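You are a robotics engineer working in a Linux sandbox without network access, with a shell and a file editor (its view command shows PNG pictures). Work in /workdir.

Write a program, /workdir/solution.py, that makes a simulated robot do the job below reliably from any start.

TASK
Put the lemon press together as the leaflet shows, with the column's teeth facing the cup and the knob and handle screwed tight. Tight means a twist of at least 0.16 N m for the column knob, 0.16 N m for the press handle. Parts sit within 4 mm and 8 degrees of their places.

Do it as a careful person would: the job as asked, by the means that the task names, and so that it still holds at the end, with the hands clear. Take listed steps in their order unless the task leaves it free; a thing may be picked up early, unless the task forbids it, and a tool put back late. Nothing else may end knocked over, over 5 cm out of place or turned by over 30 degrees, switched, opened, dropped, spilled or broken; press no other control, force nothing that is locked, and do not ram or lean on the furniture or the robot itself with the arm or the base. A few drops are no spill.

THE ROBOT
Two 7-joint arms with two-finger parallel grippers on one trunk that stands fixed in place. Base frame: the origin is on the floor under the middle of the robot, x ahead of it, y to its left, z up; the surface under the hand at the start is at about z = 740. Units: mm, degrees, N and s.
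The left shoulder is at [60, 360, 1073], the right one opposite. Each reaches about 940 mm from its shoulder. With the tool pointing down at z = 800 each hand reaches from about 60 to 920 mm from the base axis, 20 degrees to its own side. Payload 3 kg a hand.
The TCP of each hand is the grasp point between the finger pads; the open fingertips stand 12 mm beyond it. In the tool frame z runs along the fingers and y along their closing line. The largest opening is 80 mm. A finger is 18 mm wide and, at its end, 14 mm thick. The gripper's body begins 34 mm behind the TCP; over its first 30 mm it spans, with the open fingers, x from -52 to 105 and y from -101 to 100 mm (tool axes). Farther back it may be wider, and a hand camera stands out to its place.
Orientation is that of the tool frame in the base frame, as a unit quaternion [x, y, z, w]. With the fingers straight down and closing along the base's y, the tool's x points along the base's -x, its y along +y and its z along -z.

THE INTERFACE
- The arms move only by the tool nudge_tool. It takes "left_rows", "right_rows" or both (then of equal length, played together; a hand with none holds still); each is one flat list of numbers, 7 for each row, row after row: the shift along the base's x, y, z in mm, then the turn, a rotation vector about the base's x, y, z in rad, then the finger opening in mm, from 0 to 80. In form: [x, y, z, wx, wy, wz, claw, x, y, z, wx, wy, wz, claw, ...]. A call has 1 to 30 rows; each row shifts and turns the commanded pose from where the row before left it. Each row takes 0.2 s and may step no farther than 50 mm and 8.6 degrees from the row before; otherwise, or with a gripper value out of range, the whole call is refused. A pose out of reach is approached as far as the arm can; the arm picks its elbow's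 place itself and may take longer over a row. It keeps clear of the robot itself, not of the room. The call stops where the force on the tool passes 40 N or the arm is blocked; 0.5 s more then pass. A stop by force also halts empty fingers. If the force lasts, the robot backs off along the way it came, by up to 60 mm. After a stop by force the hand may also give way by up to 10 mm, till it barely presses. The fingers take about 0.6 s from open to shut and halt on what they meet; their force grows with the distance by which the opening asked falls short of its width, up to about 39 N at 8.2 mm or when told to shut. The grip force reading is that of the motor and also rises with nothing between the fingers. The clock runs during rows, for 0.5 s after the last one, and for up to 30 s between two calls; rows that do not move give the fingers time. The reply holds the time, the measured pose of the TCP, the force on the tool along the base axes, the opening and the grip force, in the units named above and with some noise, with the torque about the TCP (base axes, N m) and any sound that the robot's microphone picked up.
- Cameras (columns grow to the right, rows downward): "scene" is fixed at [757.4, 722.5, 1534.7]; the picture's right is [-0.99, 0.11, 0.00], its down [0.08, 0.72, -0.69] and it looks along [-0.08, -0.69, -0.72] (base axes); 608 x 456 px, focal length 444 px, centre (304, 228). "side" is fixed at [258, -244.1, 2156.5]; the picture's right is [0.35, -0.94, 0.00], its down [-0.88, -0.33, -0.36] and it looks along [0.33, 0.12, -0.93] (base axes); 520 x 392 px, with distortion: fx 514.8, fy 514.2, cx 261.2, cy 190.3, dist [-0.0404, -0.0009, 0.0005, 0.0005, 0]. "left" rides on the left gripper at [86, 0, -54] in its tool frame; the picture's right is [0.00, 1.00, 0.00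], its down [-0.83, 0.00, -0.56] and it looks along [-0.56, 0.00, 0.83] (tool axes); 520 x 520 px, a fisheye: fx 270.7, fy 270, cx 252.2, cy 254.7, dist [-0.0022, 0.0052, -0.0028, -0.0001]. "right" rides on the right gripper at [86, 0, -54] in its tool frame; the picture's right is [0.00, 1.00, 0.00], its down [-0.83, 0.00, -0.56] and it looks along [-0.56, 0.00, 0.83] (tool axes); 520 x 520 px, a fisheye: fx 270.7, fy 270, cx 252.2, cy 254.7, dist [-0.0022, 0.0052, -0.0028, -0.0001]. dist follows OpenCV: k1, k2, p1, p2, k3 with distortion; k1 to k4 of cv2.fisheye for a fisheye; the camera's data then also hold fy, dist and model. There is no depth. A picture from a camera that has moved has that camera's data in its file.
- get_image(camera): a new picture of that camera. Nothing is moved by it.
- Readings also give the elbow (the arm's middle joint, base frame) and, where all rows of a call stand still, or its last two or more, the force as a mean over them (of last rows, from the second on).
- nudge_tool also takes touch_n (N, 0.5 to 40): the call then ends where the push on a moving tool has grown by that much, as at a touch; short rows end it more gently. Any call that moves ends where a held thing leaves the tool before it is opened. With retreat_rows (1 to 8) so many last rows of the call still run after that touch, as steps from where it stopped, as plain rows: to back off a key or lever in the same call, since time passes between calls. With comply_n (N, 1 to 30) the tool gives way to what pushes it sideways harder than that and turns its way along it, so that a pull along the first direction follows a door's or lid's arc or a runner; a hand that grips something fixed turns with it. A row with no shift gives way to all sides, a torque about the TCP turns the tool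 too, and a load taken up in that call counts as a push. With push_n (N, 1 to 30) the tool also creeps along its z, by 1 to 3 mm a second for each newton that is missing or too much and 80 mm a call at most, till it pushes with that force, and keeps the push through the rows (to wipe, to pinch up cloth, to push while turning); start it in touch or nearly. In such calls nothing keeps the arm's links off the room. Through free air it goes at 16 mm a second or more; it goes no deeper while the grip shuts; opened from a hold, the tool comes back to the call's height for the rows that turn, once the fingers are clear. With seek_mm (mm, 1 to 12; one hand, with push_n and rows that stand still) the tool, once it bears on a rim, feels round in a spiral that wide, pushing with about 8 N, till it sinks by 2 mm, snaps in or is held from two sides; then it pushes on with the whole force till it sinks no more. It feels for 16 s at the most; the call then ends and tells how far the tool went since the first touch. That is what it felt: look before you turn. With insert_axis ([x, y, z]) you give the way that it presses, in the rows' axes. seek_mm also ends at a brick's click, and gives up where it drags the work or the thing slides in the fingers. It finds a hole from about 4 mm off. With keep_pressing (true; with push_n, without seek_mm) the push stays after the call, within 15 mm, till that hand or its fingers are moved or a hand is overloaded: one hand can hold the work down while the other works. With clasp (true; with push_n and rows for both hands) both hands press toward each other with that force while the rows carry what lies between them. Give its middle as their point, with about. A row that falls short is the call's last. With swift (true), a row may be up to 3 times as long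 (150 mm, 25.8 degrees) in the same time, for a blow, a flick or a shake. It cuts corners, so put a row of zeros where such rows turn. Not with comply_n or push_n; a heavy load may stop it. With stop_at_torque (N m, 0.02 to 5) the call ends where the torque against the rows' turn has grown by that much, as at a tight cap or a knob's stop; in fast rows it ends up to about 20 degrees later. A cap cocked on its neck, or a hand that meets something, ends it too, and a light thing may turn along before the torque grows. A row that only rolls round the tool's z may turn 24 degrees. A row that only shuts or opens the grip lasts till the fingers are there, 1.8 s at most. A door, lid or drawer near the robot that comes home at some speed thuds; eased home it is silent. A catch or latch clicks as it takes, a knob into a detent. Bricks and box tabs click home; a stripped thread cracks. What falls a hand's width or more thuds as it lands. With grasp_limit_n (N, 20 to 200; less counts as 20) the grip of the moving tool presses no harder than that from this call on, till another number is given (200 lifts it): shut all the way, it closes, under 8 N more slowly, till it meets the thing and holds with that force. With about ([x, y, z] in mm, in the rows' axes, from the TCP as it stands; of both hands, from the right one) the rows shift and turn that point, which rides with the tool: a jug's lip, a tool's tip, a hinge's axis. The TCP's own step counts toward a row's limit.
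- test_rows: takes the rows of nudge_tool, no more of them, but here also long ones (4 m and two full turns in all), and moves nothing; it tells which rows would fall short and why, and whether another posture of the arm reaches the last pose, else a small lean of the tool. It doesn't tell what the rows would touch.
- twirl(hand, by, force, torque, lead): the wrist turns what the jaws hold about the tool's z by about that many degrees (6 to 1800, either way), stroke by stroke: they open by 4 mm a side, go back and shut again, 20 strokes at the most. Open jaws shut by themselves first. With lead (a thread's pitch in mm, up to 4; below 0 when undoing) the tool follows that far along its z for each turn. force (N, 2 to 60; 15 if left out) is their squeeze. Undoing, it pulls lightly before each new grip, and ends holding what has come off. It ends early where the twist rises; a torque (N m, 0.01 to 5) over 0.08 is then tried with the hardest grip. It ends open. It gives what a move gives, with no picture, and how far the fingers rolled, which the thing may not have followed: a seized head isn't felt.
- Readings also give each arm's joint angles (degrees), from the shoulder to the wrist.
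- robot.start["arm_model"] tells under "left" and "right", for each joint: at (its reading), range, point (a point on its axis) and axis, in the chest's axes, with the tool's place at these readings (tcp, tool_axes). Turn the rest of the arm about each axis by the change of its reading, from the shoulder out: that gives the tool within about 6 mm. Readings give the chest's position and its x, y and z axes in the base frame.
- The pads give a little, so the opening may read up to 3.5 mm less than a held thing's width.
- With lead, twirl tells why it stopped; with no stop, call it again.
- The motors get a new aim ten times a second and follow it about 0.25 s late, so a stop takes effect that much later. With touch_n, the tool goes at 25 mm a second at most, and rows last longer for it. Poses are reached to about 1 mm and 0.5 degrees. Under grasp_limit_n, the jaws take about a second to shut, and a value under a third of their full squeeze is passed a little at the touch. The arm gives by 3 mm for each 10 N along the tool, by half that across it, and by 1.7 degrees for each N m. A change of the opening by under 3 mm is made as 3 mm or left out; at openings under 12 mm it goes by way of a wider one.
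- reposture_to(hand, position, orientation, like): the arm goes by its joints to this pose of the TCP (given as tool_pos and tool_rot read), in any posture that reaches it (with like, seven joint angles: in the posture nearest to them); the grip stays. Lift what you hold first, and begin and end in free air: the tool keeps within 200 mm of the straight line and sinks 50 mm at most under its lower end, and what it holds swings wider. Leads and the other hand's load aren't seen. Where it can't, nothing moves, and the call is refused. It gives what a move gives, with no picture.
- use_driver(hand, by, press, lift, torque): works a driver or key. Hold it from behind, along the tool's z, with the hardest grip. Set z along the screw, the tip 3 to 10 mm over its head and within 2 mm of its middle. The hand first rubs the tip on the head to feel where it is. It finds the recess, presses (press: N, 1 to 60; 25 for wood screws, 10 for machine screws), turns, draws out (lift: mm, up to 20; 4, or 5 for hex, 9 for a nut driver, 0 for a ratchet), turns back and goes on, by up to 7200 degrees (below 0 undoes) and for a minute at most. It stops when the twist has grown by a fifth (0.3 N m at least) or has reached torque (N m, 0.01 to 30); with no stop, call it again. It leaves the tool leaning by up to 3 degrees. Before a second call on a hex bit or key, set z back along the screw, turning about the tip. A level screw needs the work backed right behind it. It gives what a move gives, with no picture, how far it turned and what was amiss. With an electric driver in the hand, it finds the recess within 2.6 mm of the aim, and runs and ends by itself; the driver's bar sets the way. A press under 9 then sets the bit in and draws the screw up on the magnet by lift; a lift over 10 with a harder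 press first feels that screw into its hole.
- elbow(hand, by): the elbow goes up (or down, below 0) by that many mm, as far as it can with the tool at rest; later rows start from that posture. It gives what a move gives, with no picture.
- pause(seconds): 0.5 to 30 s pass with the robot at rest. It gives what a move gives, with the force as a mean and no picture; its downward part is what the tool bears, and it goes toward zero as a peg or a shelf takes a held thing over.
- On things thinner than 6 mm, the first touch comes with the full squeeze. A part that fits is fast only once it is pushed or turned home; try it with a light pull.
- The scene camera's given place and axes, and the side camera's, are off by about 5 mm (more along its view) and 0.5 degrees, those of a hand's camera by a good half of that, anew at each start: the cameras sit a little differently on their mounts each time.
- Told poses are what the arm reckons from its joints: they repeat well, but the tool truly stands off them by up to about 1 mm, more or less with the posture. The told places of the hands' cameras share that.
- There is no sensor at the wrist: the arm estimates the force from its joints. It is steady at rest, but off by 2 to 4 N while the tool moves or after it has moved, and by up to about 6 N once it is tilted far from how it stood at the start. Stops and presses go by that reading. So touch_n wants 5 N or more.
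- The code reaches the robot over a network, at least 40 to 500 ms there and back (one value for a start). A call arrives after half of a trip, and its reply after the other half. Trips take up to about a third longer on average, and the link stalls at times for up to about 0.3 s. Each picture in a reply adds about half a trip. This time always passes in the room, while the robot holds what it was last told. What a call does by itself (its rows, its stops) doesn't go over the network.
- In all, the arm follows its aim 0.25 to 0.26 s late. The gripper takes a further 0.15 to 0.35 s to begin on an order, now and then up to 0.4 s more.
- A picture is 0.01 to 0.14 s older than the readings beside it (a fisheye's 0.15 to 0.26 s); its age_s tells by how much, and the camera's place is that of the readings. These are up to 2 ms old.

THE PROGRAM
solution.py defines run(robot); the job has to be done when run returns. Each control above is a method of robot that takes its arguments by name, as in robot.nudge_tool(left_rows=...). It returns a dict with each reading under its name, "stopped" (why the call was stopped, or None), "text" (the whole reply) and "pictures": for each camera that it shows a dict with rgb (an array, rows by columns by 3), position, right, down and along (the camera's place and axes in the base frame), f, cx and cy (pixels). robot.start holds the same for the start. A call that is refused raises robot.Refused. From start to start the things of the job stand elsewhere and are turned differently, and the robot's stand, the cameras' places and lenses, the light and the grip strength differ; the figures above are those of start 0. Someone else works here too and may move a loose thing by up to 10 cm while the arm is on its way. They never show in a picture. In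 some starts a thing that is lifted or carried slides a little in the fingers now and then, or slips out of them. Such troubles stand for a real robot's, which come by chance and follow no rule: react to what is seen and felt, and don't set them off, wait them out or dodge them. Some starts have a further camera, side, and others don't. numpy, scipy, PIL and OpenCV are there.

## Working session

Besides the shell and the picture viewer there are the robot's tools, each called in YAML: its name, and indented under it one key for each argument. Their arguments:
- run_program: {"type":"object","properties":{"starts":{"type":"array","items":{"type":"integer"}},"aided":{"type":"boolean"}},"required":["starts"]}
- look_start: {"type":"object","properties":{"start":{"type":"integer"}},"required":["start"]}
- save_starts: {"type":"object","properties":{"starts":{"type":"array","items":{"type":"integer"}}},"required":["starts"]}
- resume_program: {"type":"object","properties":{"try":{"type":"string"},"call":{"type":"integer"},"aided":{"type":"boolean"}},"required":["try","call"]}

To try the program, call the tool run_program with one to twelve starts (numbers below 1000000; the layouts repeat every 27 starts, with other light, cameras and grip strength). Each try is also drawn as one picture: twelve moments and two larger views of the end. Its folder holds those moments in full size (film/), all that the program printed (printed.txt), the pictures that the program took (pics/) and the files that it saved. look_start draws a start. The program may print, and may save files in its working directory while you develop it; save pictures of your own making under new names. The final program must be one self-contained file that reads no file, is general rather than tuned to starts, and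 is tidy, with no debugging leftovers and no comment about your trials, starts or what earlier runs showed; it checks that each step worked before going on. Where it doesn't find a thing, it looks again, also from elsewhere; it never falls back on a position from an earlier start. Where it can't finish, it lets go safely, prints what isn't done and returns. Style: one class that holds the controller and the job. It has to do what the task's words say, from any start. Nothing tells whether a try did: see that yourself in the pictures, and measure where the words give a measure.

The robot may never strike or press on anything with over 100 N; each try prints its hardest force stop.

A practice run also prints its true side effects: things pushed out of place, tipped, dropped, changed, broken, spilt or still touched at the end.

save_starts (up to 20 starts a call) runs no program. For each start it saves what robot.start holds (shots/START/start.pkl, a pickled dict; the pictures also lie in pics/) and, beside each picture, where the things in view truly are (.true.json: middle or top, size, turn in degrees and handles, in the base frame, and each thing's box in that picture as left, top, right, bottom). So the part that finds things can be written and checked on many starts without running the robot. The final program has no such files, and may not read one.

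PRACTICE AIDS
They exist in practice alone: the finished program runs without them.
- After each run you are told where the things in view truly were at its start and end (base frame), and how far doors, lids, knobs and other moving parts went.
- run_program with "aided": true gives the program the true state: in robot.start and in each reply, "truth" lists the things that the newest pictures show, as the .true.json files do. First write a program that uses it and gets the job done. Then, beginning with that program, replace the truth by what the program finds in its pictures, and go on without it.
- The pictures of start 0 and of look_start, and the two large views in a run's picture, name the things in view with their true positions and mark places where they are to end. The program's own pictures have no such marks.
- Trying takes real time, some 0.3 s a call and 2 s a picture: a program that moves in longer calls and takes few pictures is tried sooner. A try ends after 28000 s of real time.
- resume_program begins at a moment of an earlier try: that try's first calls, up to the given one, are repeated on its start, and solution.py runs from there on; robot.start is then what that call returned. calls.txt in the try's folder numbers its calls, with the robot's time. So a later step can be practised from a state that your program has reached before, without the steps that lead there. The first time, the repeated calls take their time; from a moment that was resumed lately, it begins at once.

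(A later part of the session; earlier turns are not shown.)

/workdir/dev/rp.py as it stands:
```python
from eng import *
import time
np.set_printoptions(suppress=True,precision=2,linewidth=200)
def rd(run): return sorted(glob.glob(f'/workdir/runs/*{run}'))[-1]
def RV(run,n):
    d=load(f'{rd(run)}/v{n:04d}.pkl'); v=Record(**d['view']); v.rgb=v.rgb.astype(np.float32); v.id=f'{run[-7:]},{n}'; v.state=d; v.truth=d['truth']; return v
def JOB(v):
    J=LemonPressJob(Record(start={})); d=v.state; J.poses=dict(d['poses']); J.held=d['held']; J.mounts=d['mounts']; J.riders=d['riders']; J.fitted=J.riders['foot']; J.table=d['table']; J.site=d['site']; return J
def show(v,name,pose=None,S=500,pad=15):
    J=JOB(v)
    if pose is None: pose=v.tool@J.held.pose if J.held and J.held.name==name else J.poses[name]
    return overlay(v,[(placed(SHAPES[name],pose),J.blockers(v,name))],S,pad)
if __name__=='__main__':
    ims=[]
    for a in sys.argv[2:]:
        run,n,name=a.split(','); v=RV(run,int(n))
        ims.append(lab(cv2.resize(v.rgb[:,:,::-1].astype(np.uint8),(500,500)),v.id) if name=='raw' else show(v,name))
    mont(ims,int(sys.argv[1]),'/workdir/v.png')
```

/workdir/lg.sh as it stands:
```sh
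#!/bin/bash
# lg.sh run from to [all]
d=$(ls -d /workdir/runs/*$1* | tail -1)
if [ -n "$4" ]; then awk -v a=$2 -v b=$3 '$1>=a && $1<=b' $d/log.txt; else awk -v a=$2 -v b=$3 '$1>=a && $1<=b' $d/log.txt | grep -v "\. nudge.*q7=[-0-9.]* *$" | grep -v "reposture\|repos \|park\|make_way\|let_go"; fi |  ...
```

run_program:
  starts: [60,61,62,63,64,65,66,67,68,69,70,71]
  aided: true

```text
start 60: the program ran to its end; ended at 1551 s after 739 calls; force stops 0; side effects: none; picture: runs/041_start60/film.png
truly, at the start (base frame, mm): press foot middle [702.0, -1.0, 776.0], turned -103.0 degrees; juice cup middle [616.0, 390.0, 766.0], turned -130.0 degrees; toothed column middle [882.0, 161.0, 847.0], turned 11.0 degrees; ring arm middle [695.0, 236.0, 753.0], turned -52.0 degrees; juice funnel middle [668.0, -392.0, 764.0], turned -58.0 degrees; strainer cone middle [767.0, -198.0, 758.0], turned -175.0 degrees; return spring middle [737.0, 383.0, 758.0], turned -85.0 degrees; press head middle [648.0, -174.0, 763.0], turned -89.0 degrees; column knob middle [814.0, -330.0, 750.0], turned 129.0 degrees; press handle middle [896.0, 87.0, 833.0], turned -79.0 degrees; drying block middle [889.0, 126.0, 764.0], turned -79.0 degrees
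truly, at the end (base frame, mm): press foot middle [657.0, 37.0, 776.0], turned -80.0 degrees; juice cup middle [633.0, 33.0, 778.0], turned -165.0 degrees; toothed column middle [701.0, 45.0, 853.0], turned -80.0 degrees; ring arm middle [653.0, 36.0, 848.0], turned -79.0 degrees; juice funnel middle [635.0, 22.0, 836.0], turned -79.0 degrees; strainer cone middle [632.0, 32.0, 867.0], turned -164.0 degrees; return spring middle [702.0, 45.0, 880.0], turned -121.0 degrees; press head middle [660.0, 28.0, 920.0], turned -80.0 degrees; column knob middle [700.0, 45.0, 952.0], turned -100.0 degrees; press handle middle [705.0, 3.0, 991.0], turned -110.0 degrees
The press is put together.
calls 739 wall 2633s aside:foot | aside:spring | aside:handle

start 61: the program ran to its end; ended at 469 s after 215 calls; force stops 0; side effects: none; picture: runs/041_start61/film.png
truly, at the start (base frame, mm): press foot middle [725.0, 9.0, 776.0], turned -2.0 degrees; juice cup middle [933.0, 304.0, 766.0], turned 79.0 degrees; toothed column middle [827.0, 264.0, 847.0], turned -14.0 degrees; ring arm middle [659.0, 268.0, 753.0], turned -148.0 degrees; juice funnel middle [768.0, -383.0, 764.0], turned -84.0 degrees; strainer cone middle [798.0, -156.0, 758.0], turned -1.0 degrees; return spring middle [910.0, 98.0, 758.0], turned 107.0 degrees; press head middle [633.0, -165.0, 763.0], turned -171.0 degrees; column knob middle [826.0, -255.0, 750.0], turned -33.0 degrees; press handle middle [809.0, 191.0, 833.0], turned -104.0 degrees; drying block middle [819.0, 230.0, 764.0], turned -104.0 degrees
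truly, at the end (base frame, mm): press foot middle [656.0, 30.0, 776.0], turned -100.0 degrees; juice cup middle [632.0, 34.0, 778.0], turned 110.0 degrees; toothed column middle [812.0, 521.0, 753.0], turned -68.0 degrees; ring arm middle [659.0, 268.0, 753.0], turned -148.0 degrees; juice funnel middle [768.0, -383.0, 764.0], turned -84.0 degrees; strainer cone middle [798.0, -156.0, 758.0], turned -1.0 degrees; return spring middle [630.0, 426.0, 758.0], turned 167.0 degrees; press head middle [633.0, -165.0, 763.0], turned -171.0 degrees; column knob middle [826.0, -255.0, 750.0], turned -33.0 degrees; press handle middle [730.0, 400.0, 797.0], turned -90.0 degrees
Looking again: the column slipped out of the fingers.
Stopped: there is no way to fit the column. Not fitted: column, arm, funnel, strainer, spring, head, knob, handle.
calls 215 wall 1540s aside:handle | aside:spring | aside:foot | aside:column | !!@187

start 62: the program ran to its end; ended at 1579 s after 729 calls; force stops 0; side effects: none; picture: runs/041_start62/film.png
truly, at the start (base frame, mm): press foot middle [658.0, 16.0, 776.0], turned -144.0 degrees; juice cup middle [839.0, 419.0, 766.0], turned 62.0 degrees; toothed column middle [852.0, 272.0, 847.0], turned -20.0 degrees; ring arm middle [712.0, 236.0, 753.0], turned -3.0 degrees; juice funnel middle [679.0, -381.0, 764.0], turned 18.0 degrees; strainer cone middle [805.0, -176.0, 758.0], turned -150.0 degrees; return spring middle [822.0, 98.0, 758.0], turned 18.0 degrees; press head middle [648.0, -185.0, 763.0], turned -69.0 degrees; column knob middle [818.0, -377.0, 750.0], turned -87.0 degrees; press handle middle [827.0, 201.0, 833.0], turned -110.0 degrees; drying block middle [840.0, 239.0, 764.0],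 turned -110.0 degrees
truly, at the end (base frame, mm): press foot middle [642.0, 25.0, 776.0], turned -20.0 degrees; juice cup middle [633.0, 1.0, 778.0], turned 41.0 degrees; toothed column middle [657.0, 67.0, 853.0], turned -21.0 degrees; ring arm middle [639.0, 21.0, 848.0], turned -21.0 degrees; juice funnel middle [642.0, -2.0, 837.0], turned -21.0 degrees; strainer cone middle [631.0, 2.0, 868.0], turned -110.0 degrees; return spring middle [656.0, 66.0, 880.0], turned -64.0 degrees; press head middle [650.0, 24.0, 920.0], turned -22.0 degrees; column knob middle [657.0, 67.0, 952.0], turned 27.0 degrees; press handle middle [694.0, 50.0, 991.0], turned -142.0 degrees
Looking again: the arm slipped out of the fingers.
The press is put together.
calls 729 wall 2655s aside:foot | !!@136 | aside:handle

start 63: the program ran to its end; ended at 1295 s after 731 calls; force stops 0; side effects: none; picture: runs/041_start63/film.png
truly, at the start (base frame, mm): press foot middle [866.0, 55.0, 776.0], turned 108.0 degrees; juice cup middle [635.0, -15.0, 766.0], turned -6.0 degrees; toothed column middle [805.0, 267.0, 847.0], turned -6.0 degrees; ring arm middle [645.0, 204.0, 753.0], turned 74.0 degrees; juice funnel middle [802.0, -331.0, 764.0], turned -146.0 degrees; strainer cone middle [759.0, -133.0, 758.0], turned 69.0 degrees; return spring middle [661.0, 338.0, 758.0], turned 136.0 degrees; press head middle [629.0, -351.0, 763.0], turned -22.0 degrees; column knob middle [653.0, -112.0, 750.0], turned 107.0 degrees; press handle middle [797.0, 193.0, 833.0], turned -96.0 degrees; drying block middle [801.0, 232.0, 764.0], turned -96.0 degrees
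truly, at the end (base frame, mm): press foot middle [659.0, 103.0, 776.0], turned -80.0 degrees; juice cup middle [634.0, 99.0, 778.0], turned 5.0 degrees; toothed column middle [703.0, 110.0, 853.0], turned -80.0 degrees; ring arm middle [655.0, 102.0, 848.0], turned -80.0 degrees; juice funnel middle [637.0, 88.0, 836.0], turned -81.0 degrees; strainer cone middle [635.0, 99.0, 867.0], turned 91.0 degrees; return spring middle [703.0, 111.0, 880.0], turned 111.0 degrees; press head middle [662.0, 93.0, 920.0], turned -81.0 degrees; column knob middle [702.0, 110.0, 952.0], turned 117.0 degrees; press handle middle [707.0, 67.0, 991.0], turned -111.0 degrees
The press is put together.
calls 731 wall 2456s aside:arm | aside:foot | aside:spring

start 64: the program ran to its end; ended at 1416 s after 697 calls; force stops 0; side effects: none; picture: runs/041_start64/film.png
truly, at the start (base frame, mm): press foot middle [916.0, 148.0, 776.0], turned 109.0 degrees; juice cup middle [678.0, 440.0, 766.0], turned 104.0 degrees; toothed column middle [803.0, 381.0, 847.0], turned -2.0 degrees; ring arm middle [653.0, 226.0, 753.0], turned -172.0 degrees; juice funnel middle [728.0, -156.0, 764.0], turned -3.0 degrees; strainer cone middle [785.0, -28.0, 758.0], turned 1.0 degrees; return spring middle [693.0, -18.0, 758.0], turned -140.0 degrees; press head middle [597.0, -55.0, 763.0], turned -177.0 degrees; column knob middle [698.0, -305.0, 750.0], turned 73.0 degrees; press handle middle [800.0, 306.0, 833.0], turned -92.0 degrees; drying block middle [802.0, 346.0, 764.0], turned -92.0 degrees
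truly, at the end (base frame, mm): press foot middle [660.0, 66.0, 776.0], turned -120.0 degrees; juice cup middle [640.0, 78.0, 778.0], turned 74.0 degrees; toothed column middle [699.0, 43.0, 853.0], turned -121.0 degrees; ring arm middle [658.0, 69.0, 849.0], turned -122.0 degrees; juice funnel middle [635.0, 71.0, 837.0], turned -121.0 degrees; strainer cone middle [640.0, 81.0, 868.0], turned -59.0 degrees; return spring middle [699.0, 43.0, 880.0], turned -126.0 degrees; press head middle [658.0, 59.0, 921.0], turned -123.0 degrees; column knob middle [699.0, 43.0, 952.0], turned 100.0 degrees; press handle middle [676.0, 9.0, 991.0], turned -123.0 degrees
The press is put together.
calls 697 wall 2462s aside:spring | aside:foot

start 65: the program ran to its end; ended at 857 s after 464 calls; force stops 0; side effects: none; picture: runs/041_start65/film.png
truly, at the start (base frame, mm): press foot middle [774.0, -19.0, 776.0], turned -93.0 degrees; juice cup middle [725.0, 501.0, 766.0], turned 86.0 degrees; toothed column middle [776.0, 352.0, 847.0], turned 20.0 degrees; ring arm middle [637.0, 292.0, 753.0], turned 156.0 degrees; juice funnel middle [667.0, -337.0, 764.0], turned 154.0 degrees; strainer cone middle [903.0, 132.0, 758.0], turned 2.0 degrees; return spring middle [616.0, -52.0, 758.0], turned 63.0 degrees; press head middle [704.0, -179.0, 763.0], turned -159.0 degrees; column knob middle [818.0, -307.0, 750.0], turned 71.0 degrees; press handle middle [801.0, 282.0, 833.0], turned -70.0 degrees; drying block middle [788.0, 319.0, 764.0], turned -70.0 degrees
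truly, at the end (base frame, mm): press foot middle [709.0, 18.0, 776.0], turned -160.0 degrees; juice cup middle [700.0, 42.0, 778.0], turned 47.0 degrees; toothed column middle [724.0, -23.0, 853.0], turned -160.0 degrees; ring arm middle [707.0, 23.0, 848.0], turned -160.0 degrees; juice funnel middle [690.0, 37.0, 836.0], turned -160.0 degrees; strainer cone middle [700.0, 42.0, 867.0], turned 74.0 degrees; return spring middle [724.0, -22.0, 880.0], turned 67.0 degrees; press head middle [704.0, -179.0, 763.0], turned -159.0 degrees; column knob middle [818.0, -307.0, 750.0], turned 71.0 degrees; press handle middle [801.0, 282.0, 833.0], turned -70.0 degrees
Looking again: the arm is not where it was.
Looking again: the strainer is not where it was.
Stopped: there is no way to fit the strainer. Not fitted: strainer, head, knob, handle.
calls 464 wall 2013s aside:strainer | aside:foot | !!@118 | JOLT@324[19. 10.  0.] | aside:funnel | aside:strainer | !!@372

start 66: the program ran to its end; ended at 1588 s after 774 calls; force stops 0; side effects: none; picture: runs/041_start66/film.png
truly, at the start (base frame, mm): press foot middle [701.0, 13.0, 776.0], turned 88.0 degrees; juice cup middle [893.0, 206.0, 766.0], turned 26.0 degrees; toothed column middle [771.0, 294.0, 847.0], turned 7.0 degrees; ring arm middle [637.0, 270.0, 753.0], turned -153.0 degrees; juice funnel middle [660.0, -370.0, 764.0], turned -3.0 degrees; strainer cone middle [791.0, -374.0, 758.0], turned 13.0 degrees; return spring middle [871.0, -9.0, 758.0], turned 169.0 degrees; press head middle [699.0, -216.0, 763.0], turned 78.0 degrees; column knob middle [725.0, -110.0, 750.0], turned 113.0 degrees; press handle middle [780.0, 220.0, 833.0], turned -83.0 degrees; drying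 block middle [776.0, 260.0, 764.0], turned -83.0 degrees; press leaflet middle [984.0, -280.0, 873.0], turned -90.0 degrees
truly, at the end (base frame, mm): press foot middle [677.0, 44.0, 776.0], turned -180.0 degrees; juice cup middle [677.0, 68.0, 778.0], turned -79.0 degrees; toothed column middle [677.0, -1.0, 853.0], turned 180.0 degrees; ring arm middle [678.0, 48.0, 848.0], turned 180.0 degrees; juice funnel middle [667.0, 70.0, 836.0], turned -180.0 degrees; strainer cone middle [679.0, 71.0, 867.0], turned 42.0 degrees; return spring middle [678.0, -1.0, 880.0], turned 55.0 degrees; press head middle [668.0, 42.0, 920.0], turned 179.0 degrees; column knob middle [677.0, 0.0, 952.0], turned 128.0 degrees; press handle middle [635.0, 2.0, 991.0], turned -105.0 degrees
Looking again: the foot slipped out of the fingers.
The press is put together.
calls 774 wall 2537s aside:spring | aside:foot | !!@64 | aside:foot | aside:handle

start 67: the program ran to its end; ended at 667 s after 292 calls; force stops 0; side effects: none; picture: runs/041_start67/film.png
truly, at the start (base frame, mm): press foot middle [704.0, 13.0, 776.0], turned 98.0 degrees; juice cup middle [915.0, 216.0, 766.0], turned 153.0 degrees; toothed column middle [789.0, 272.0, 847.0], turned -8.0 degrees; ring arm middle [649.0, 204.0, 753.0], turned -18.0 degrees; juice funnel middle [657.0, -393.0, 764.0], turned -101.0 degrees; strainer cone middle [783.0, -132.0, 758.0], turned 9.0 degrees; return spring middle [731.0, 373.0, 758.0], turned -38.0 degrees; press head middle [657.0, -215.0, 763.0], turned 176.0 degrees; column knob middle [793.0, -287.0, 750.0], turned -90.0 degrees; press handle middle [778.0, 198.0, 833.0], turned -98.0 degrees; drying block middle [784.0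, 237.0, 764.0], turned -98.0 degrees
truly, at the end (base frame, mm): press foot middle [694.0, -1.0, 776.0], turned 102.0 degrees; juice cup middle [718.0, 4.0, 778.0], turned 105.0 degrees; toothed column middle [650.0, -10.0, 853.0], turned 101.0 degrees; ring arm middle [699.0, -1.0, 848.0], turned 100.0 degrees; juice funnel middle [657.0, -393.0, 764.0], turned -101.0 degrees; strainer cone middle [783.0, -132.0, 758.0], turned 9.0 degrees; return spring middle [731.0, 373.0, 758.0], turned -38.0 degrees; press head middle [657.0, -215.0, 763.0], turned 176.0 degrees; column knob middle [793.0, -287.0, 750.0], turned -90.0 degrees; press handle middle [631.0, 350.0, 797.0], turned -90.0 degrees
Looking again: the arm slipped out of the fingers.
Stopped: the cameras did not find the foot and the cup and the column and the arm. Not fitted: arm, funnel, strainer, spring, head, knob, handle.
calls 292 wall 2603s aside:foot | aside:handle | aside:column | !!@223 | !!@292

start 68: the program ran to its end; ended at 970 s after 457 calls; force stops 6, the hardest at 40 N; side effects: none; picture: runs/041_start68/film.png
truly, at the start (base frame, mm): press foot middle [736.0, 68.0, 776.0], turned -90.0 degrees; juice cup middle [814.0, 487.0, 766.0], turned 170.0 degrees; toothed column middle [859.0, 368.0, 847.0], turned 35.0 degrees; ring arm middle [685.0, 313.0, 753.0], turned -82.0 degrees; juice funnel middle [688.0, -341.0, 764.0], turned -148.0 degrees; strainer cone middle [900.0, 184.0, 758.0], turned -177.0 degrees; return spring middle [755.0, 196.0, 758.0], turned 34.0 degrees; press head middle [693.0, -138.0, 763.0], turned 123.0 degrees; column knob middle [811.0, -267.0, 750.0], turned -94.0 degrees; press handle middle [903.0, 306.0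, 833.0], turned -55.0 degrees; drying block middle [879.0, 339.0, 764.0], turned -55.0 degrees
truly, at the end (base frame, mm): press foot middle [662.0, 52.0, 776.0], turned -100.0 degrees; juice cup middle [638.0, 56.0, 778.0], turned 130.0 degrees; toothed column middle [706.0, 45.0, 853.0], turned -100.0 degrees; ring arm middle [658.0, 53.0, 848.0], turned -100.0 degrees; juice funnel middle [636.0, 46.0, 836.0], turned -99.0 degrees; strainer cone middle [637.0, 56.0, 867.0], turned 174.0 degrees; return spring middle [705.0, 45.0, 880.0], turned 23.0 degrees; press head middle [662.0, 42.0, 920.0], turned -100.0 degrees; column knob middle [751.0, -54.0, 750.0], turned -14.0 degrees; press handle middle [903.0, 306.0, 833.0], turned -55.0 degrees
Looking again: the spring is not where it was.
Looking again: the knob slipped out of the fingers.
Stopped: there is no way to fit the knob. Not fitted: knob, handle.
calls 457 wall 2006s aside:foot | STOP@38:the force on the tool pass | STOP@43:the force on the tool pass | STOP@49:the force on the tool pass | STOP@51:the force on the tool pass | STOP@54:the force on the tool pass | STOP@58:the force on the tool pass | aside:spring | !!@309 | !!@429

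start 69: the program ran to its end; ended at 1418 s after 773 calls; force stops 1, the hardest at 40 N; side effects: none; picture: runs/041_start69/film.png
truly, at the start (base frame, mm): press foot middle [912.0, 135.0, 776.0], turned 94.0 degrees; juice cup middle [802.0, 472.0, 766.0], turned 58.0 degrees; toothed column middle [805.0, 365.0, 847.0], turned 0.0 degrees; ring arm middle [670.0, 281.0, 753.0], turned 101.0 degrees; juice funnel middle [641.0, -291.0, 764.0], turned 37.0 degrees; strainer cone middle [774.0, -235.0, 758.0], turned 13.0 degrees; return spring middle [652.0, 162.0, 758.0], turned -12.0 degrees; press head middle [716.0, -31.0, 763.0], turned -164.0 degrees; column knob middle [593.0, 116.0, 750.0], turned -21.0 degrees; press handle middle [805.0, 290.0, 833.0], turned -90.0 degrees; drying block middle [805.0, 330.0, 764.0], turned -90.0 degrees
truly, at the end (base frame, mm): press foot middle [677.0, -16.0, 776.0], turned 100.0 degrees; juice cup middle [702.0, -13.0, 778.0], turned 25.0 degrees; toothed column middle [634.0, -23.0, 853.0], turned 100.0 degrees; ring arm middle [682.0, -15.0, 848.0], turned 100.0 degrees; juice funnel middle [700.0, 0.0, 836.0], turned 100.0 degrees; strainer cone middle [703.0, -10.0, 867.0], turned 37.0 degrees; return spring middle [634.0, -22.0, 880.0], turned -64.0 degrees; press head middle [675.0, -6.0, 920.0], turned 99.0 degrees; column knob middle [634.0, -23.0, 952.0], turned 18.0 degrees; press handle middle [630.0, 20.0, 991.0], turned -110.0 degrees
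The press is put together.
calls 773 wall 2569s aside:head | aside:foot | STOP@67:the force on the tool pass

start 70: the program ran to its end; ended at 1276 s after 734 calls; force stops 4, the hardest at 40 N; side effects: none; picture: runs/041_start70/film.png
truly, at the start (base frame, mm): press foot middle [733.0, -21.0, 776.0], turned -92.0 degrees; juice cup middle [827.0, 407.0, 766.0], turned 22.0 degrees; toothed column middle [909.0, 234.0, 847.0], turned -29.0 degrees; ring arm middle [710.0, 227.0, 753.0], turned 81.0 degrees; juice funnel middle [663.0, -433.0, 764.0], turned -25.0 degrees; strainer cone middle [796.0, -435.0, 758.0], turned 91.0 degrees; return spring middle [586.0, 338.0, 758.0], turned -70.0 degrees; press head middle [745.0, -246.0, 763.0], turned -17.0 degrees; column knob middle [661.0, -124.0, 750.0], turned -117.0 degrees; press handle middle [872.0, 168.0, 833.0], turned -119.0 degrees; drying block middle [892.0, 204.0, 764.0], turned -119.0 degrees; press leaflet middle [959.0, -242.0, 873.0], turned -88.0 degrees
truly, at the end (base frame, mm): press foot middle [678.0, 7.0, 776.0], turned -100.0 degrees; juice cup middle [653.0, 11.0, 778.0], turned -19.0 degrees; toothed column middle [722.0, -1.0, 853.0], turned -101.0 degrees; ring arm middle [674.0, 8.0, 848.0], turned -101.0 degrees; juice funnel middle [652.0, 1.0, 837.0], turned -100.0 degrees; strainer cone middle [652.0, 12.0, 868.0], turned 126.0 degrees; return spring middle [722.0, -2.0, 880.0], turned -97.0 degrees; press head middle [678.0, -2.0, 921.0], turned -102.0 degrees; column knob middle [722.0, -1.0, 952.0], turned -69.0 degrees; press handle middle [712.0, -42.0, 991.0], turned -147.0 degrees
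The press is put together.
calls 734 wall 2377s aside:foot | STOP@39:the force on the tool pass | STOP@41:the force on the tool pass | STOP@44:the force on the tool pass | STOP@45:the force on the tool pass | aside:handle

start 71: the program ran to its end; ended at 1494 s after 746 calls; force stops 1, the hardest at 40 N; side effects: none; picture: runs/041_start71/film.png
truly, at the start (base frame, mm): press foot middle [720.0, 50.0, 776.0], turned -88.0 degrees; juice cup middle [646.0, 465.0, 766.0], turned -146.0 degrees; toothed column middle [789.0, 328.0, 847.0], turned -5.0 degrees; ring arm middle [652.0, 227.0, 753.0], turned -159.0 degrees; juice funnel middle [692.0, -388.0, 764.0], turned 70.0 degrees; strainer cone middle [782.0, -140.0, 758.0], turned 73.0 degrees; return spring middle [910.0, 203.0, 758.0], turned 68.0 degrees; press head middle [643.0, -112.0, 763.0], turned -25.0 degrees; column knob middle [683.0, -243.0, 750.0], turned -57.0 degrees; press handle middle [782.0, 253.0, 833.0], turned -95.0 degrees; drying block middle [786.0, 293.0, 764.0], turned -95.0 degrees
truly, at the end (base frame, mm): press foot middle [657.0, 31.0, 776.0], turned 100.0 degrees; juice cup middle [682.0, 35.0, 778.0], turned 179.0 degrees; toothed column middle [613.0, 23.0, 853.0], turned 100.0 degrees; ring arm middle [661.0, 31.0, 848.0], turned 100.0 degrees; juice funnel middle [680.0, 46.0, 837.0], turned 101.0 degrees; strainer cone middle [683.0, 34.0, 868.0], turned 84.0 degrees; return spring middle [613.0, 23.0, 880.0], turned 46.0 degrees; press head middle [654.0, 39.0, 921.0], turned 98.0 degrees; column knob middle [614.0, 23.0, 952.0], turned -33.0 degrees; press handle middle [609.0, 65.0, 991.0], turned -112.0 degrees
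Looking again: the spring slipped out of the fingers.
The press is put together.
calls 746 wall 2633s aside:foot | STOP@36:the force on the tool pass | aside:handle | !!@294
```

```bash
cd /workdir; for p in 041_start61 041_start65 041_start67 041_start68; do echo == $p; grep "!!\|next_plan\|JOLT\|search .* = None .*ERR" runs/$p/log.txt | sed 's/  */ /g' | awk '$1>30' | cut -c1-190; done
```

```text
== 041_start61
 52 134.0 next_plan = <spring left cost 17.3 goal(630.0,425.0,740.0 y60.0 t0.0) hold(-7.1,-0.0,33.0 y180.0 t36.0)> cpu12
 81 200.9 next_plan = <foot left cost 0.3 goal(700.0,22.0,740.0 y-100.0 t0.0) hold(0.0,0.0,55.0 y0.0 t0.0)> 
 110 254.1 next_plan = <column left cost 3.2 goal(705.0,475.0,740.0 y-45.0 t0.0) hold(-0.0,-0.0,176.0 y0.0 t12.0)> cpu7
 138 309.1 next_plan = <cup left cost 6.4 goal(631.4,33.8,753.2 y35.0 t0.1) hold(-0.0,0.0,40.0 y-30.0 t36.0)> 
 177 383.2 next_plan = <column left cost 0.1 goal(700.5,22.0,752.7 y-100.1 t0.4) hold(-0.0,0.0,176.0 y-0.0 t0.0)> 
 187 403.7 !! the column slipped out of the fingers
 215 469.2 search column [arr arr] [v191 v193 v195 v197 v201 v203 v205 v207] = None (718.3,482.2,758.7 y-156.4 t93.1) ERR(-0.3,-0.7,5.5 y-88) truetilt 93 z734.0 cpu52
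 215 469.2 next_plan = None cpu6
== 041_start65
 53 117.3 next_plan = <foot right cost 1.9 goal(722.0,-22.0,740.0 y-160.0 t0.0) hold(0.0,-0.0,55.0 y-90.0 t24.0)> 
 80 159.2 next_plan = <cup left cost 0.0 goal(699.3,42.5,752.0 y-39.7 t0.1) hold(-0.0,0.0,40.0 y-15.0 t0.0)> 
 116 212.4 next_plan = <column left cost 1.3 goal(724.5,-24.2,752.9 y-159.6 t0.4) hold(-0.0,-0.0,176.0 y-0.0 t12.0)> 
 118 218.3 !! the arm is not where it was
 146 275.1 search arm [arr arr] [v122 v124 v126 v128 v132 v134 v136 v138] = None (622.4,336.8,739.9 y152.7 t0.0) ERR(-0.1,0.4,-0.1 y-0) truetilt 0 z740.0 cpu10
 147 275.1 next_plan = <column left cost 1.7 goal(723.6,-22.8,752.2 y-159.5 t0.4) hold(0.0,0.0,176.0 y180.0 t0.0)> 
 187 351.4 next_plan = <arm left cost 1.0 goal(724.7,-24.1,835.2 y-159.1 t0.2) hold(41.0,-70.0,14.1 y90.0 t0.0)> 
 225 411.1 next_plan = <funnel right cost 3.4 goal(699.9,40.9,811.4 y-159.4 t2.3) hold(54.0,-0.0,46.0 y180.0 t12.0)> 
 263 467.7 next_plan = <strainer left cost 3.7 goal(698.9,43.4,848.9 y81.8 t2.4) hold(0.0,0.0,24.0 y-120.0 t0.0)> 
 301 522.9 next_plan = <spring right cost 6.6 goal(723.8,-22.7,881.2 y6.2 t0.3) hold(0.0,0.0,33.0 y60.0 t24.0)> 
 324 563.2 JOLT@324[19. 10. 0.]
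 340 587.2 next_plan = <funnel left cost 9.7 goal(655.0,250.0,740.0 y-90.0 t0.0) hold(54.0,-0.0,46.0 y-0.0 t24.0)> 
 370 659.5 next_plan = <strainer left cost 7.5 goal(680.0,475.0,740.0 y-90.0 t0.0) hold(0.0,-0.0,24.0 y30.0 t12.0)> cpu5
 372 669.0 !! the strainer is not where it was
 426 778.9 search strainer [arr arr] [v402 v404 v406 v408 v412 v414 v416 v418] = None (859.3,-375.4,767.9 y179.0 t137.3) ERR(191.5,-624.4,-37.1 y35) truetilt 0 z777.0 cpu17
 427 778.9 next_plan = <funnel left cost 3.5 goal(698.2,41.7,811.6 y-159.3 t2.0) hold(54.0,0.0,46.0 y0.0 t12.0)> cpu4
 464 856.6 next_plan = None cpu6
== 041_start67
 49 130.1 next_plan = <handle left cost 1.8 goal(630.0,350.0,740.0 y-90.0 t0.0) hold(0.0,0.0,100.0 y-45.0 t12.0)> cpu10
 76 187.0 next_plan = <column left cost 1.6 goal(655.0,450.0,740.0 y90.0 t0.0) hold(0.0,0.0,176.0 y-90.0 t0.0)> cpu4
 115 239.2 next_plan = <cup left cost 14.1 goal(702.6,-9.1,752.7 y-50.1 t0.2) hold(-4.5,7.7,40.0 y120.0 t48.0)> 
 157 322.6 next_plan = <column left cost 0.2 goal(633.4,-21.3,752.8 y99.8 t0.4) hold(0.0,0.0,176.0 y-90.0 t0.0)> 
 196 397.1 next_plan = <arm left cost 1.2 goal(632.9,-21.4,834.6 y98.0 t0.5) hold(35.5,-90.5,14.2 y-120.0 t0.0)> 
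 223 450.4 !! the arm slipped out of the fingers
 292 666.6 !! the cameras did not find the foot and the cup and the column and the arm
== 041_start68
 78 170.3 next_plan = <cup left cost 0.4 goal(638.0,56.6,753.2 y-39.9 t0.4) hold(0.0,0.0,40.0 y60.0 t0.0)> 
 121 247.1 next_plan = <column left cost 1.5 goal(707.0,45.1,753.3 y-99.5 t0.2) hold(0.0,0.0,176.0 y-0.0 t12.0)> 
 160 317.6 next_plan = <arm left cost 0.0 goal(706.4,44.7,835.9 y-99.5 t0.3) hold(-39.6,-80.6,14.0 y105.0 t0.0)> 
 199 391.6 next_plan = <funnel right cost 3.3 goal(638.8,55.6,812.6 y-99.7 t2.0) hold(54.0,0.0,46.0 y180.0 t12.0)> 
 239 464.5 next_plan = <strainer left cost 10.5 goal(637.5,56.9,849.0 y-8.7 t1.8) hold(-0.0,0.0,24.0 y0.0 t24.0)> 
 279 537.5 next_plan = <spring left cost 6.9 goal(705.0,200.0,740.0 y0.0 t0.0) hold(0.0,-0.0,33.0 y-75.0 t0.0)> cpu11
 307 599.4 next_plan = <spring left cost 6.6 goal(707.4,44.5,881.4 y-9.5 t0.2) hold(0.0,0.0,33.0 y-45.0 t24.0)> 
 309 605.6 !! the spring is not where it was
 337 672.4 search spring [arr arr] [v313 v315 v317 v319 v323 v325 v327 v329] = None (745.0,236.8,739.9 y-0.0 t0.0) ERR(1.0,-0.2,1.4 y-32) truetilt 0 z740.0 cpu14
 338 672.4 next_plan = <spring left cost 6.1 goal(708.1,45.1,881.6 y-9.1 t0.2) hold(0.0,-0.0,33.0 y-75.0 t12.0)> 
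 379 771.8 next_plan = <head right cost 1.1 goal(705.6,44.0,897.2 y-98.8 t0.3) hold(-0.0,-36.0,37.0 y-90.0 t0.0)> 
 418 867.2 next_plan = <knob right cost 1.5 goal(704.0,44.7,949.7 y111.3 t0.6) hold(0.0,0.0,16.0 y30.0 t0.0)> 
 429 910.9 !! the knob slipped out of the fingers
 457 969.4 search knob [arr arr] [v433 v435 v437 v439 v443 v445 v447 v449] = None (750.1,-54.3,758.3 y119.9 t177.9) ERR(-0.7,0.0,-2.0 y134) truetilt 0 z740.0 cpu6
 457 969.4 next_plan = None cpu3
```

```bash
cd /workdir && export OMP_NUM_THREADS=1; W=230 ./lg.sh 041_start65 312 341 all | grep -v "  fit\| fit m"; python3 dev/rp.py 4 041_start65,322,raw 041_start65,328,raw 041_start65,330,raw 041_start65,333,raw 041_start65,335,raw 041_start65,337,raw 2>&1 | tail -1; ls runs/041_start65/v03[23]*
```

```text
 312 545.1 . nudge r (615.4,-51.5,830.6 y60.1 t23.9) g35.3/29 F[0.5, -1.7, -0.6] T[0.14, -0.01, 0.09] q7=-52.3 
 313 548.5 . nudge r (770.1,-43.8,994.0 y66.4 t23.7) g35.3/30 F[-0.7, -3.4, 0.8] T[0.28, -0.06, 0.06] q7=-52.0 
 315 550.7 . nudge r (677.5,-3.8,994.1 y66.2 t23.5) g35.3/29 F[-1.2, -2.2, 1.8] T[0.33, 0.0, 0.04] q7=-47.6 
 317 552.2 . nudge r (722.9,-23.9,1001.7 y66.2 t23.5) g35.0/29 F[-0.4, -2.9, -0.5] T[0.29, -0.01, 0.19] q7=-49.5 
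 318 552.2 locate_held [v314 v316 v318] = None inhand [12. -0.2 30.5] world(723.5,-22.9,969.0 y6.1 t0.5) ERR(-0.6,1.1,2.3 y-67) truetilt 1 z968.0
 318 552.2 locate column [v314 v316 v318] [1.50 0.80 0.70 1.20] = 0.56 (723.1,-23.1,752.5 y-160.0 t0.2) ERR(-1.1,0.2,0.5 y0) truetilt 1 z752.0
 319 554.1 . nudge r (723.4,-22.8,993.9 y65.2 t23.1) g35.0/28 F[-0.6, -0.3, 1.9] T[0.09, 0.03, 0.18] q7=-48.3 
 320 555.3 . nudge r (722.2,-24.0,994.5 y65.2 t23.1) g35.0/29 F[1.3, -2.1, 0.6] T[0.21, 0.2, 0.25] q7=-48.4 
 321 560.3 . nudge r (722.7,-23.7,916.9 y65.2 t23.3) g35.0/29 F[-0.7, -1.4, 3.1] T[0.21, -0.11, 0.18] q7=-50.5 {'touch_n': 7} STOP row 22 (right hand): TOUCH
 322 561.9 . pause r (722.7,-23.7,916.9 y65.2 t23.3) g35.0/29 F[-1.0, -1.6, 2.8] T[0.2, -0.11, 0.17] q7=-50.5 {'seconds': 1} 
 322 561.9 < lower = (722.9,-22.7,862.5 y5.0 t0.2) 
 322 561.9 > let_go 
 323 563.2 . nudge r (722.7,-23.7,916.9 y65.2 t23.3) g35.3/18 F[-1.1, -1.7, 2.8] T[0.19, -0.1, 0.18] q7=-50.5 
 324 563.2 JOLT@324[19. 10. 0.]
 324 564.8 . nudge r (722.6,-23.8,916.9 y65.1 t23.4) g36.3/0 F[-1.0, -2.3, 1.7] T[0.26, -0.09, 0.13] q7=-50.5 
 325 565.7 . nudge r (722.6,-23.8,916.9 y65.1 t23.4) g44.2/0 F[-0.9, -2.0, 1.8] T[0.24, -0.07, 0.13] q7=-50.5 
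 326 567.5 . nudge r (722.4,-23.5,961.9 y65.2 t23.3) g44.2/0 F[-1.5, -2.1, 0.3] T[0.25, -0.1, 0.07] q7=-49.3 
 326 567.5 < let_go = None 
 327 568.6 . nudge r (722.6,-23.6,981.5 y65.1 t23.3) g44.2/0 F[0.3, -0.6, 1.9] T[0.1, 0.05, -0.08] q7=-48.7 
 328 569.8 . nudge r (767.5,-44.9,981.6 y65.1 t23.3) g44.2/0 F[0.4, -2.2, 0.1] T[0.21, -0.07, 0.11] q7=-50.6 
 330 571.5 . nudge r (677.6,-2.1,981.7 y65.2 t23.3) g44.2/0 F[-0.2, -1.2, 1.0] T[0.06, -0.08, 0.07] q7=-46.2 
 332 576.3 . nudge r (627.7,85.7,934.1 y-39.7 t0.1) g79.9/0 F[-0.8, -1.3, 2.3] T[0.27, -0.16, 0.06] q7=74.7 
 334 579.6 . nudge r (618.4,-34.5,935.3 y30.4 t0.3) g79.9/0 F[-0.5, -1.9, 1.5] T[0.24, -0.07, 0.09] q7=0.9 
 336 582.8 . nudge r (727.2,-85.6,933.9 y100.0 t0.3) g79.9/0 F[-1.8, -1.9, 1.3] T[0.2, -0.2, 0.12] q7=-73.7 
 337 582.8 > park right
 338 584.3 . nudge r (727.1,-84.8,1030.6 y100.0 t0.2) g79.9/0 F[-1.2, -1.0, 0.7] T[0.07, -0.23, -0.01] q7=-74.3 
 339 587.2 . repos r (419.5,-339.9,1089.8 y-0.1 t0.0) g79.9/0 F[-0.1, -2.5, -0.1] T[0.31, 0.03, 0.16] q7=3.4 {'position': [420.0, -340.0, 1090.0], 'like': [9.1, -20.1, 7.0, 147.4, 3.0, 52.7, 13.7], 'orientation': [0.0, 1.0, 0.0, 0
 339 587.2 < park = None 
 339 587.2 locate spring [v329 v331 v333 v335 v337] [1.50 1.50 2 2] 16 = 0.65 (723.8,-22.2,861.1 y5.1 t1.7) ERR(-0.6,0.1,1.1 y-62) truetilt 2 z861.0
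 339 587.2 > take_stock [v329 v331 v333 v335 v337]
 339 587.2 find_on_press funnel [v329 v331 v333 v335 v337] = m0.70 s0.32(700.7,41.8,810.4 y-141.3 t2.7) cpu6
 339 587.2 find_on_press strainer [v329 v331 v333 v335 v337] = m0.64 s0.37(699.3,42.7,848.4 y-141.3 t2.7) cpu31
 339 587.2 < take_stock = None cup column arm spring cpu37
 339 587.2 < carry_out = None cpu39
 340 587.2 feasible [<funnel left cost 9.7 goal(655.0,250.0,740.0 y-90.0 t0.0) hold(54.0,-0.0,46.0 y-0.0 t24.0)> = <funnel left cost 9.7 goal(655.0,250.0,740.0 y-90.0 t0.0) hold(54.0,-0.0,46.0 y-0.0 t24.0)> 
 340 587.2 next_plan = <funnel left cost 9.7 goal(655.0,250.0,740.0 y-90.0 t0.0) hold(54.0,-0.0,46.0 y-0.0 t24.0)> 
 340 587.2 > carry_out <funnel left cost 9.7 goal(655.0,250.0,740.0 y-90.0 t0.0) hold(54.0,-0.0,46.0 y-0.0 t24.0)>
 340 587.2 > grasp <funnel left cost 9.7 goal(655.0,250.0,740.0 y-90.0 t0.0) hold(54.0,-0.0,46.0 y-0.0 t24.0)>
 341 622.9 . nudge l (656.5,8.5,910.6 y-140.9 t25.1) g35.6/0 F[0.4, -0.5, 1.6] T[-0.05, 0.11, 0.21] q7=-76.9 
FileNotFoundError: [Errno 2] No such file or directory: '/workdir/runs/041_start65/v0322.pkl'
runs/041_start65/v0329.pkl
runs/041_start65/v0331.pkl
runs/041_start65/v0333.pkl
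runs/041_start65/v0335.pkl
runs/041_start65/v0337.pkl
```

```bash
cd /workdir && export OMP_NUM_THREADS=1; W=200 ./lg.sh 041_start67 212 250 all | grep -v "  fit\| fit m\|park\|repos" | head -70; grep "locate foot\|search foot" runs/041_start67/log.txt | tail -5 | cut -c1-220
```

```text
 213 430.9 . nudge l (735.9,72.5,973.9 y-21.3 t0.6) g10.4/41 F[0.0, 1.9, -1.9] T[-0.12, -0.24, 0.02] q7=-0.9 
 215 433.1 . nudge l (716.8,26.3,981.1 y-21.8 t0.5) g10.4/41 F[-2.2, 2.5, -2.8] T[-0.04, -0.54, 0.09] q7=2.8 
 216 433.1 locate_held [v212 v214 v216] = None inhand [ 61.1 -74.9 14. ] world(632.2,-20.7,967.9 y97.6 t0.4) ERR(-0.1,-1.1,0.4 y1) truetilt 1 z967.0
 216 433.1 locate column [v212 v214 v216] [1.50 0.80 0.70 1.20] = 0.74 (631.4,-21.8,751.4 y98.9 t0.4) ERR(-0.8,-1.0,-0.7 y-1) truetilt 0 z752.0
 217 436.5 . nudge l (716.1,27.3,973.8 y-20.3 t0.5) g10.4/41 F[-0.7, 2.6, -1.6] T[-0.22, -0.38, 0.0] q7=4.4 
 218 437.8 . nudge l (715.6,26.7,974.0 y-20.3 t0.6) g10.4/41 F[-0.8, 2.4, -1.6] T[-0.16, -0.46, -0.07] q7=4.3 
 219 442.6 . nudge l (716.3,26.8,907.8 y-20.0 t1.0) g10.4/41 F[2.0, -0.3, -0.8] T[-0.03, -0.25, 0.09] q7=3.3 {'touch_n': 7} STOP row 19 (left hand): TOUCH
 220 444.5 . pause l (715.9,26.8,908.4 y-20.2 t0.7) g10.4/41 F[2.9, -0.8, -0.6] T[0.0, -0.37, 0.11] q7=3.3 {'seconds': 1} 
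 221 444.5 locate_held [v221] = None inhand [ 60.5 -75.4 13.5] world(632.9,-23.1,895.9 y99.6 t0.8) ERR(0.5,-0.9,0.3 y1) truetilt 1 z894.0
 222 448.5 . nudge l (715.2,26.1,974.3 y-21.3 t0.4) g0.0/28 F[-0.5, 0.8, 1.4] T[0.04, -0.11, 0.04] q7=3.0 STOP row 12 (left hand): the held thing left the tool; the commanded pose is now the measured 
 223 450.4 . pause l (715.3,26.0,974.3 y-21.2 t0.6) g0.0/28 F[0.2, 1.1, 1.0] T[-0.13, -0.11, 0.15] q7=3.1 {'seconds': 1} 
 223 450.4 !! the arm slipped out of the fingers
 224 451.9 . nudge l (714.7,26.5,1038.9 y-21.2 t0.6) g0.0/28 F[-0.1, 1.6, -0.2] T[-0.02, -0.14, -0.15] q7=3.5 
 225 455.2 > survey 
 226 457.7 . nudge l (558.9,288.8,1040.1 y0.1 t0.2) g79.8/0 F[-1.4, 0.6, -0.4] T[-0.02, -0.27, -0.12] q7=7.5 
 228 460.9 . nudge l (640.2,471.4,1040.3 y-0.2 t0.3) g19.7/0 F[-2.9, 0.4, 0.1] T[0.0, -0.53, 0.1] q7=-11.2 
 230 464.4 . nudge l (789.2,278.7,1039.9 y0.0 t0.3) g49.7/0 F[-1.9, 2.7, 0.4] T[-0.14, -0.39, -0.1] q7=7.7 
 232 467.7 . nudge l (660.7,90.1,1040.7 y0.1 t0.3) g79.8/0 F[-2.9, 3.0, 1.6] T[-0.37, -0.34, 0.16] q7=26.4 
 234 469.6 . nudge l (660.8,90.4,1040.3 y0.1 t0.3) g79.8/0 F[-3.0, 3.1, 1.5] T[-0.34, -0.38, 0.2] q7=26.3 
 236 474.6 . nudge r (561.0,-249.7,1040.2 y-0.2 t0.1) g80.0/0 F[-1.9, -0.8, 0.5] T[0.05, -0.27, -0.09] q7=12.4 
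 238 477.3 . nudge r (639.0,-361.1,1040.0 y-0.1 t0.2) g20.4/0 F[-0.7, 1.0, 0.8] T[-0.16, -0.01, 0.05] q7=0.0 
 240 480.2 . nudge r (769.8,-258.4,1039.8 y0.3 t0.3) g50.3/0 F[-1.6, 0.2, 1.6] T[-0.09, -0.26, 0.0] q7=8.1 
 242 483.4 . nudge r (660.4,-60.8,1040.5 y0.0 t0.3) g80.0/0 F[-0.7, 0.6, 0.6] T[0.02, -0.23, 0.14] q7=28.1 
 244 501.0 . nudge r (597.0,54.3,956.2 y-40.9 t0.1) g80.0/0 F[-1.4, -0.5, 1.1] T[0.03, -0.19, 0.0] q7=79.7 
 245 502.3 . nudge r (597.6,55.0,954.1 y-40.7 t0.1) g80.0/0 F[-0.7, 0.3, -1.0] T[-0.09, -0.17, 0.05] q7=79.7 
 247 506.2 . nudge r (585.9,-65.3,960.0 y29.5 t0.2) g80.0/0 F[-0.1, 1.0, -0.5] T[-0.14, 0.11, 0.11] q7=2.6 
 249 510.0 . nudge r (694.3,-117.6,944.1 y99.2 t0.2) g80.0/0 F[-1.2, -0.4, 0.1] T[0.04, -0.1, 0.09] q7=-71.5 
 175  356.1     locate foot [v171 v173 v175] [1.50 0.80 0.70 1.20] = 0.73 (631.8,-21.9,739.6 y99.7 t0.4) ERR(-1.6,-0.2,-1.4 y-0) truetilt 0 z740.0
 252  515.1   locate foot [v248 v246 v250 v243] [6 0.30 0.01 4] 18 = 0.29 (631.8,-21.9,739.6 y99.7 t0.4) ERR(-17.6,-13.2,-1.4 y-2) truetilt 0 z740.0
 252  515.1   search foot [arr arr] [v227 v229 v231 v233 v237 v239 v241 v243] = None  cpu19
 272  586.5   search foot [arr arr] [v254 v256 v258 v260 v264 v266 v268 v270] = None  cpu8
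 292  666.6   search foot [arr arr] [v274 v276 v278 v280 v284 v286 v288 v290] = None  cpu17
```

```bash
cd /workdir && export OMP_NUM_THREADS=1; ls runs/041_start67/v02[1-4]* | tr '\n' ' ' | sed 's/runs.041_start67.//g'; ls runs/041_start61/v0[12][089]* | tr '\n' ' '| sed 's/runs.041_start61.//g'; W=200 ./lg.sh 041_start61 177 190 all | grep -v "  fit\| fit m\|park\|repos"
```

```text
v0212.pkl v0214.pkl v0216.pkl v0221.pkl v0227.pkl v0229.pkl v0231.pkl v0233.pkl v0237.pkl v0239.pkl v0241.pkl v0243.pkl v0246.pkl v0248.pkl v0105.pkl v0107.pkl v0180.pkl v0191.pkl v0193.pkl v0195.pkl v0197.pkl v0201.pkl v0203.pkl v0205.pkl v0207.pkl v0209.pkl  177 383.2 feasible [<column left cost 0.1 goal(700.5,22.0,752.7 y-100.1 t0.4) hold(-0.0,0.0,176.0 y-0.0 t0.0)> = <column left cost 0.1 goal(700.5,22.0,752.7 y-100.1 t0.4) hold(-0.0,0.0,176.0 y-0.0 t0
 177 383.2 next_plan = <column left cost 0.1 goal(700.5,22.0,752.7 y-100.1 t0.4) hold(-0.0,0.0,176.0 y-0.0 t0.0)> 
 177 383.2 > carry_out <column left cost 0.1 goal(700.5,22.0,752.7 y-100.1 t0.4) hold(-0.0,0.0,176.0 y-0.0 t0.0)>
 177 383.2 > grasp <column left cost 0.1 goal(700.5,22.0,752.7 y-100.1 t0.4) hold(-0.0,0.0,176.0 y-0.0 t0.0)>
 178 388.8 . nudge l (704.6,476.1,971.7 y-43.9 t0.7) g40.0/0 F[0.4, -1.7, 0.0] T[0.13, -0.23, 0.18] q7=-55.2 
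 179 388.8 > watch v179
 179 388.8 < watch = None 
 180 388.8 locate column [v180] [4 0.30 0.30 3] 20 = 0.69 (705.8,476.0,740.5 y-44.8 t0.1) ERR(-0.4,0.1,0.5 y0) truetilt 0 z740.0
 181 392.2 . nudge l (705.8,476.0,946.9 y-44.9 t0.1) g40.0/0 F[-0.4, -2.9, 0.4] T[0.2, -0.21, 0.12] q7=-56.4 
 182 394.7 . nudge l (706.1,475.6,917.2 y-44.9 t0.6) g40.0/0 F[0.7, -2.4, 1.0] T[0.19, -0.2, 0.09] q7=-57.1 {'touch_n': 8} 
 183 396.0 . nudge l (705.4,477.0,916.0 y-44.9 t0.2) g40.0/0 F[0.5, -3.0, 1.4] T[0.18, -0.24, 0.04] q7=-56.6 
 184 397.4 . nudge l (705.3,475.4,916.6 y-44.9 t0.2) g40.0/0 F[0.3, -2.6, 1.2] T[0.16, -0.17, 0.06] q7=-56.5 
 185 398.9 . nudge l (705.1,475.8,917.3 y-44.4 t0.1) g18.0/29 F[0.8, -2.1, 0.5] T[0.13, -0.04, -0.03] q7=-56.1 
 185 398.9 < grasp = None 
 185 398.9 > lift <column left cost 0.1 goal(700.5,22.0,752.7 y-100.1 t0.4) hold(-0.0,0.0,176.0 y-0.0 t0.0)>
 186 401.8 . nudge l (705.7,475.7,961.5 y-44.4 t0.1) g0.0/23 F[0.6, -0.1, 1.9] T[-0.2, -0.23, 0.19] q7=-55.8 STOP row 9 (left hand): the held thing left the tool; the commanded pose is now the measure
 187 403.7 . pause l (705.6,475.7,961.5 y-44.4 t0.1) g0.0/22 F[0.5, -0.1, 2.0] T[-0.21, -0.24, 0.18] q7=-55.8 {'seconds': 1} 
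 187 403.7 !! the column slipped out of the fingers
 188 405.4 . nudge l (705.2,475.6,1074.6 y-44.4 t0.1) g0.0/23 F[0.0, -1.9, 0.5] T[0.02, -0.28, 0.14] q7=-55.4 
 189 408.1 > survey 
 190 410.7 . nudge l (560.1,289.1,1039.9 y0.1 t0.1) g79.7/0 F[-0.2, -0.3, -0.3] T[-0.09, -0.31, 0.07] q7=7.5 
```

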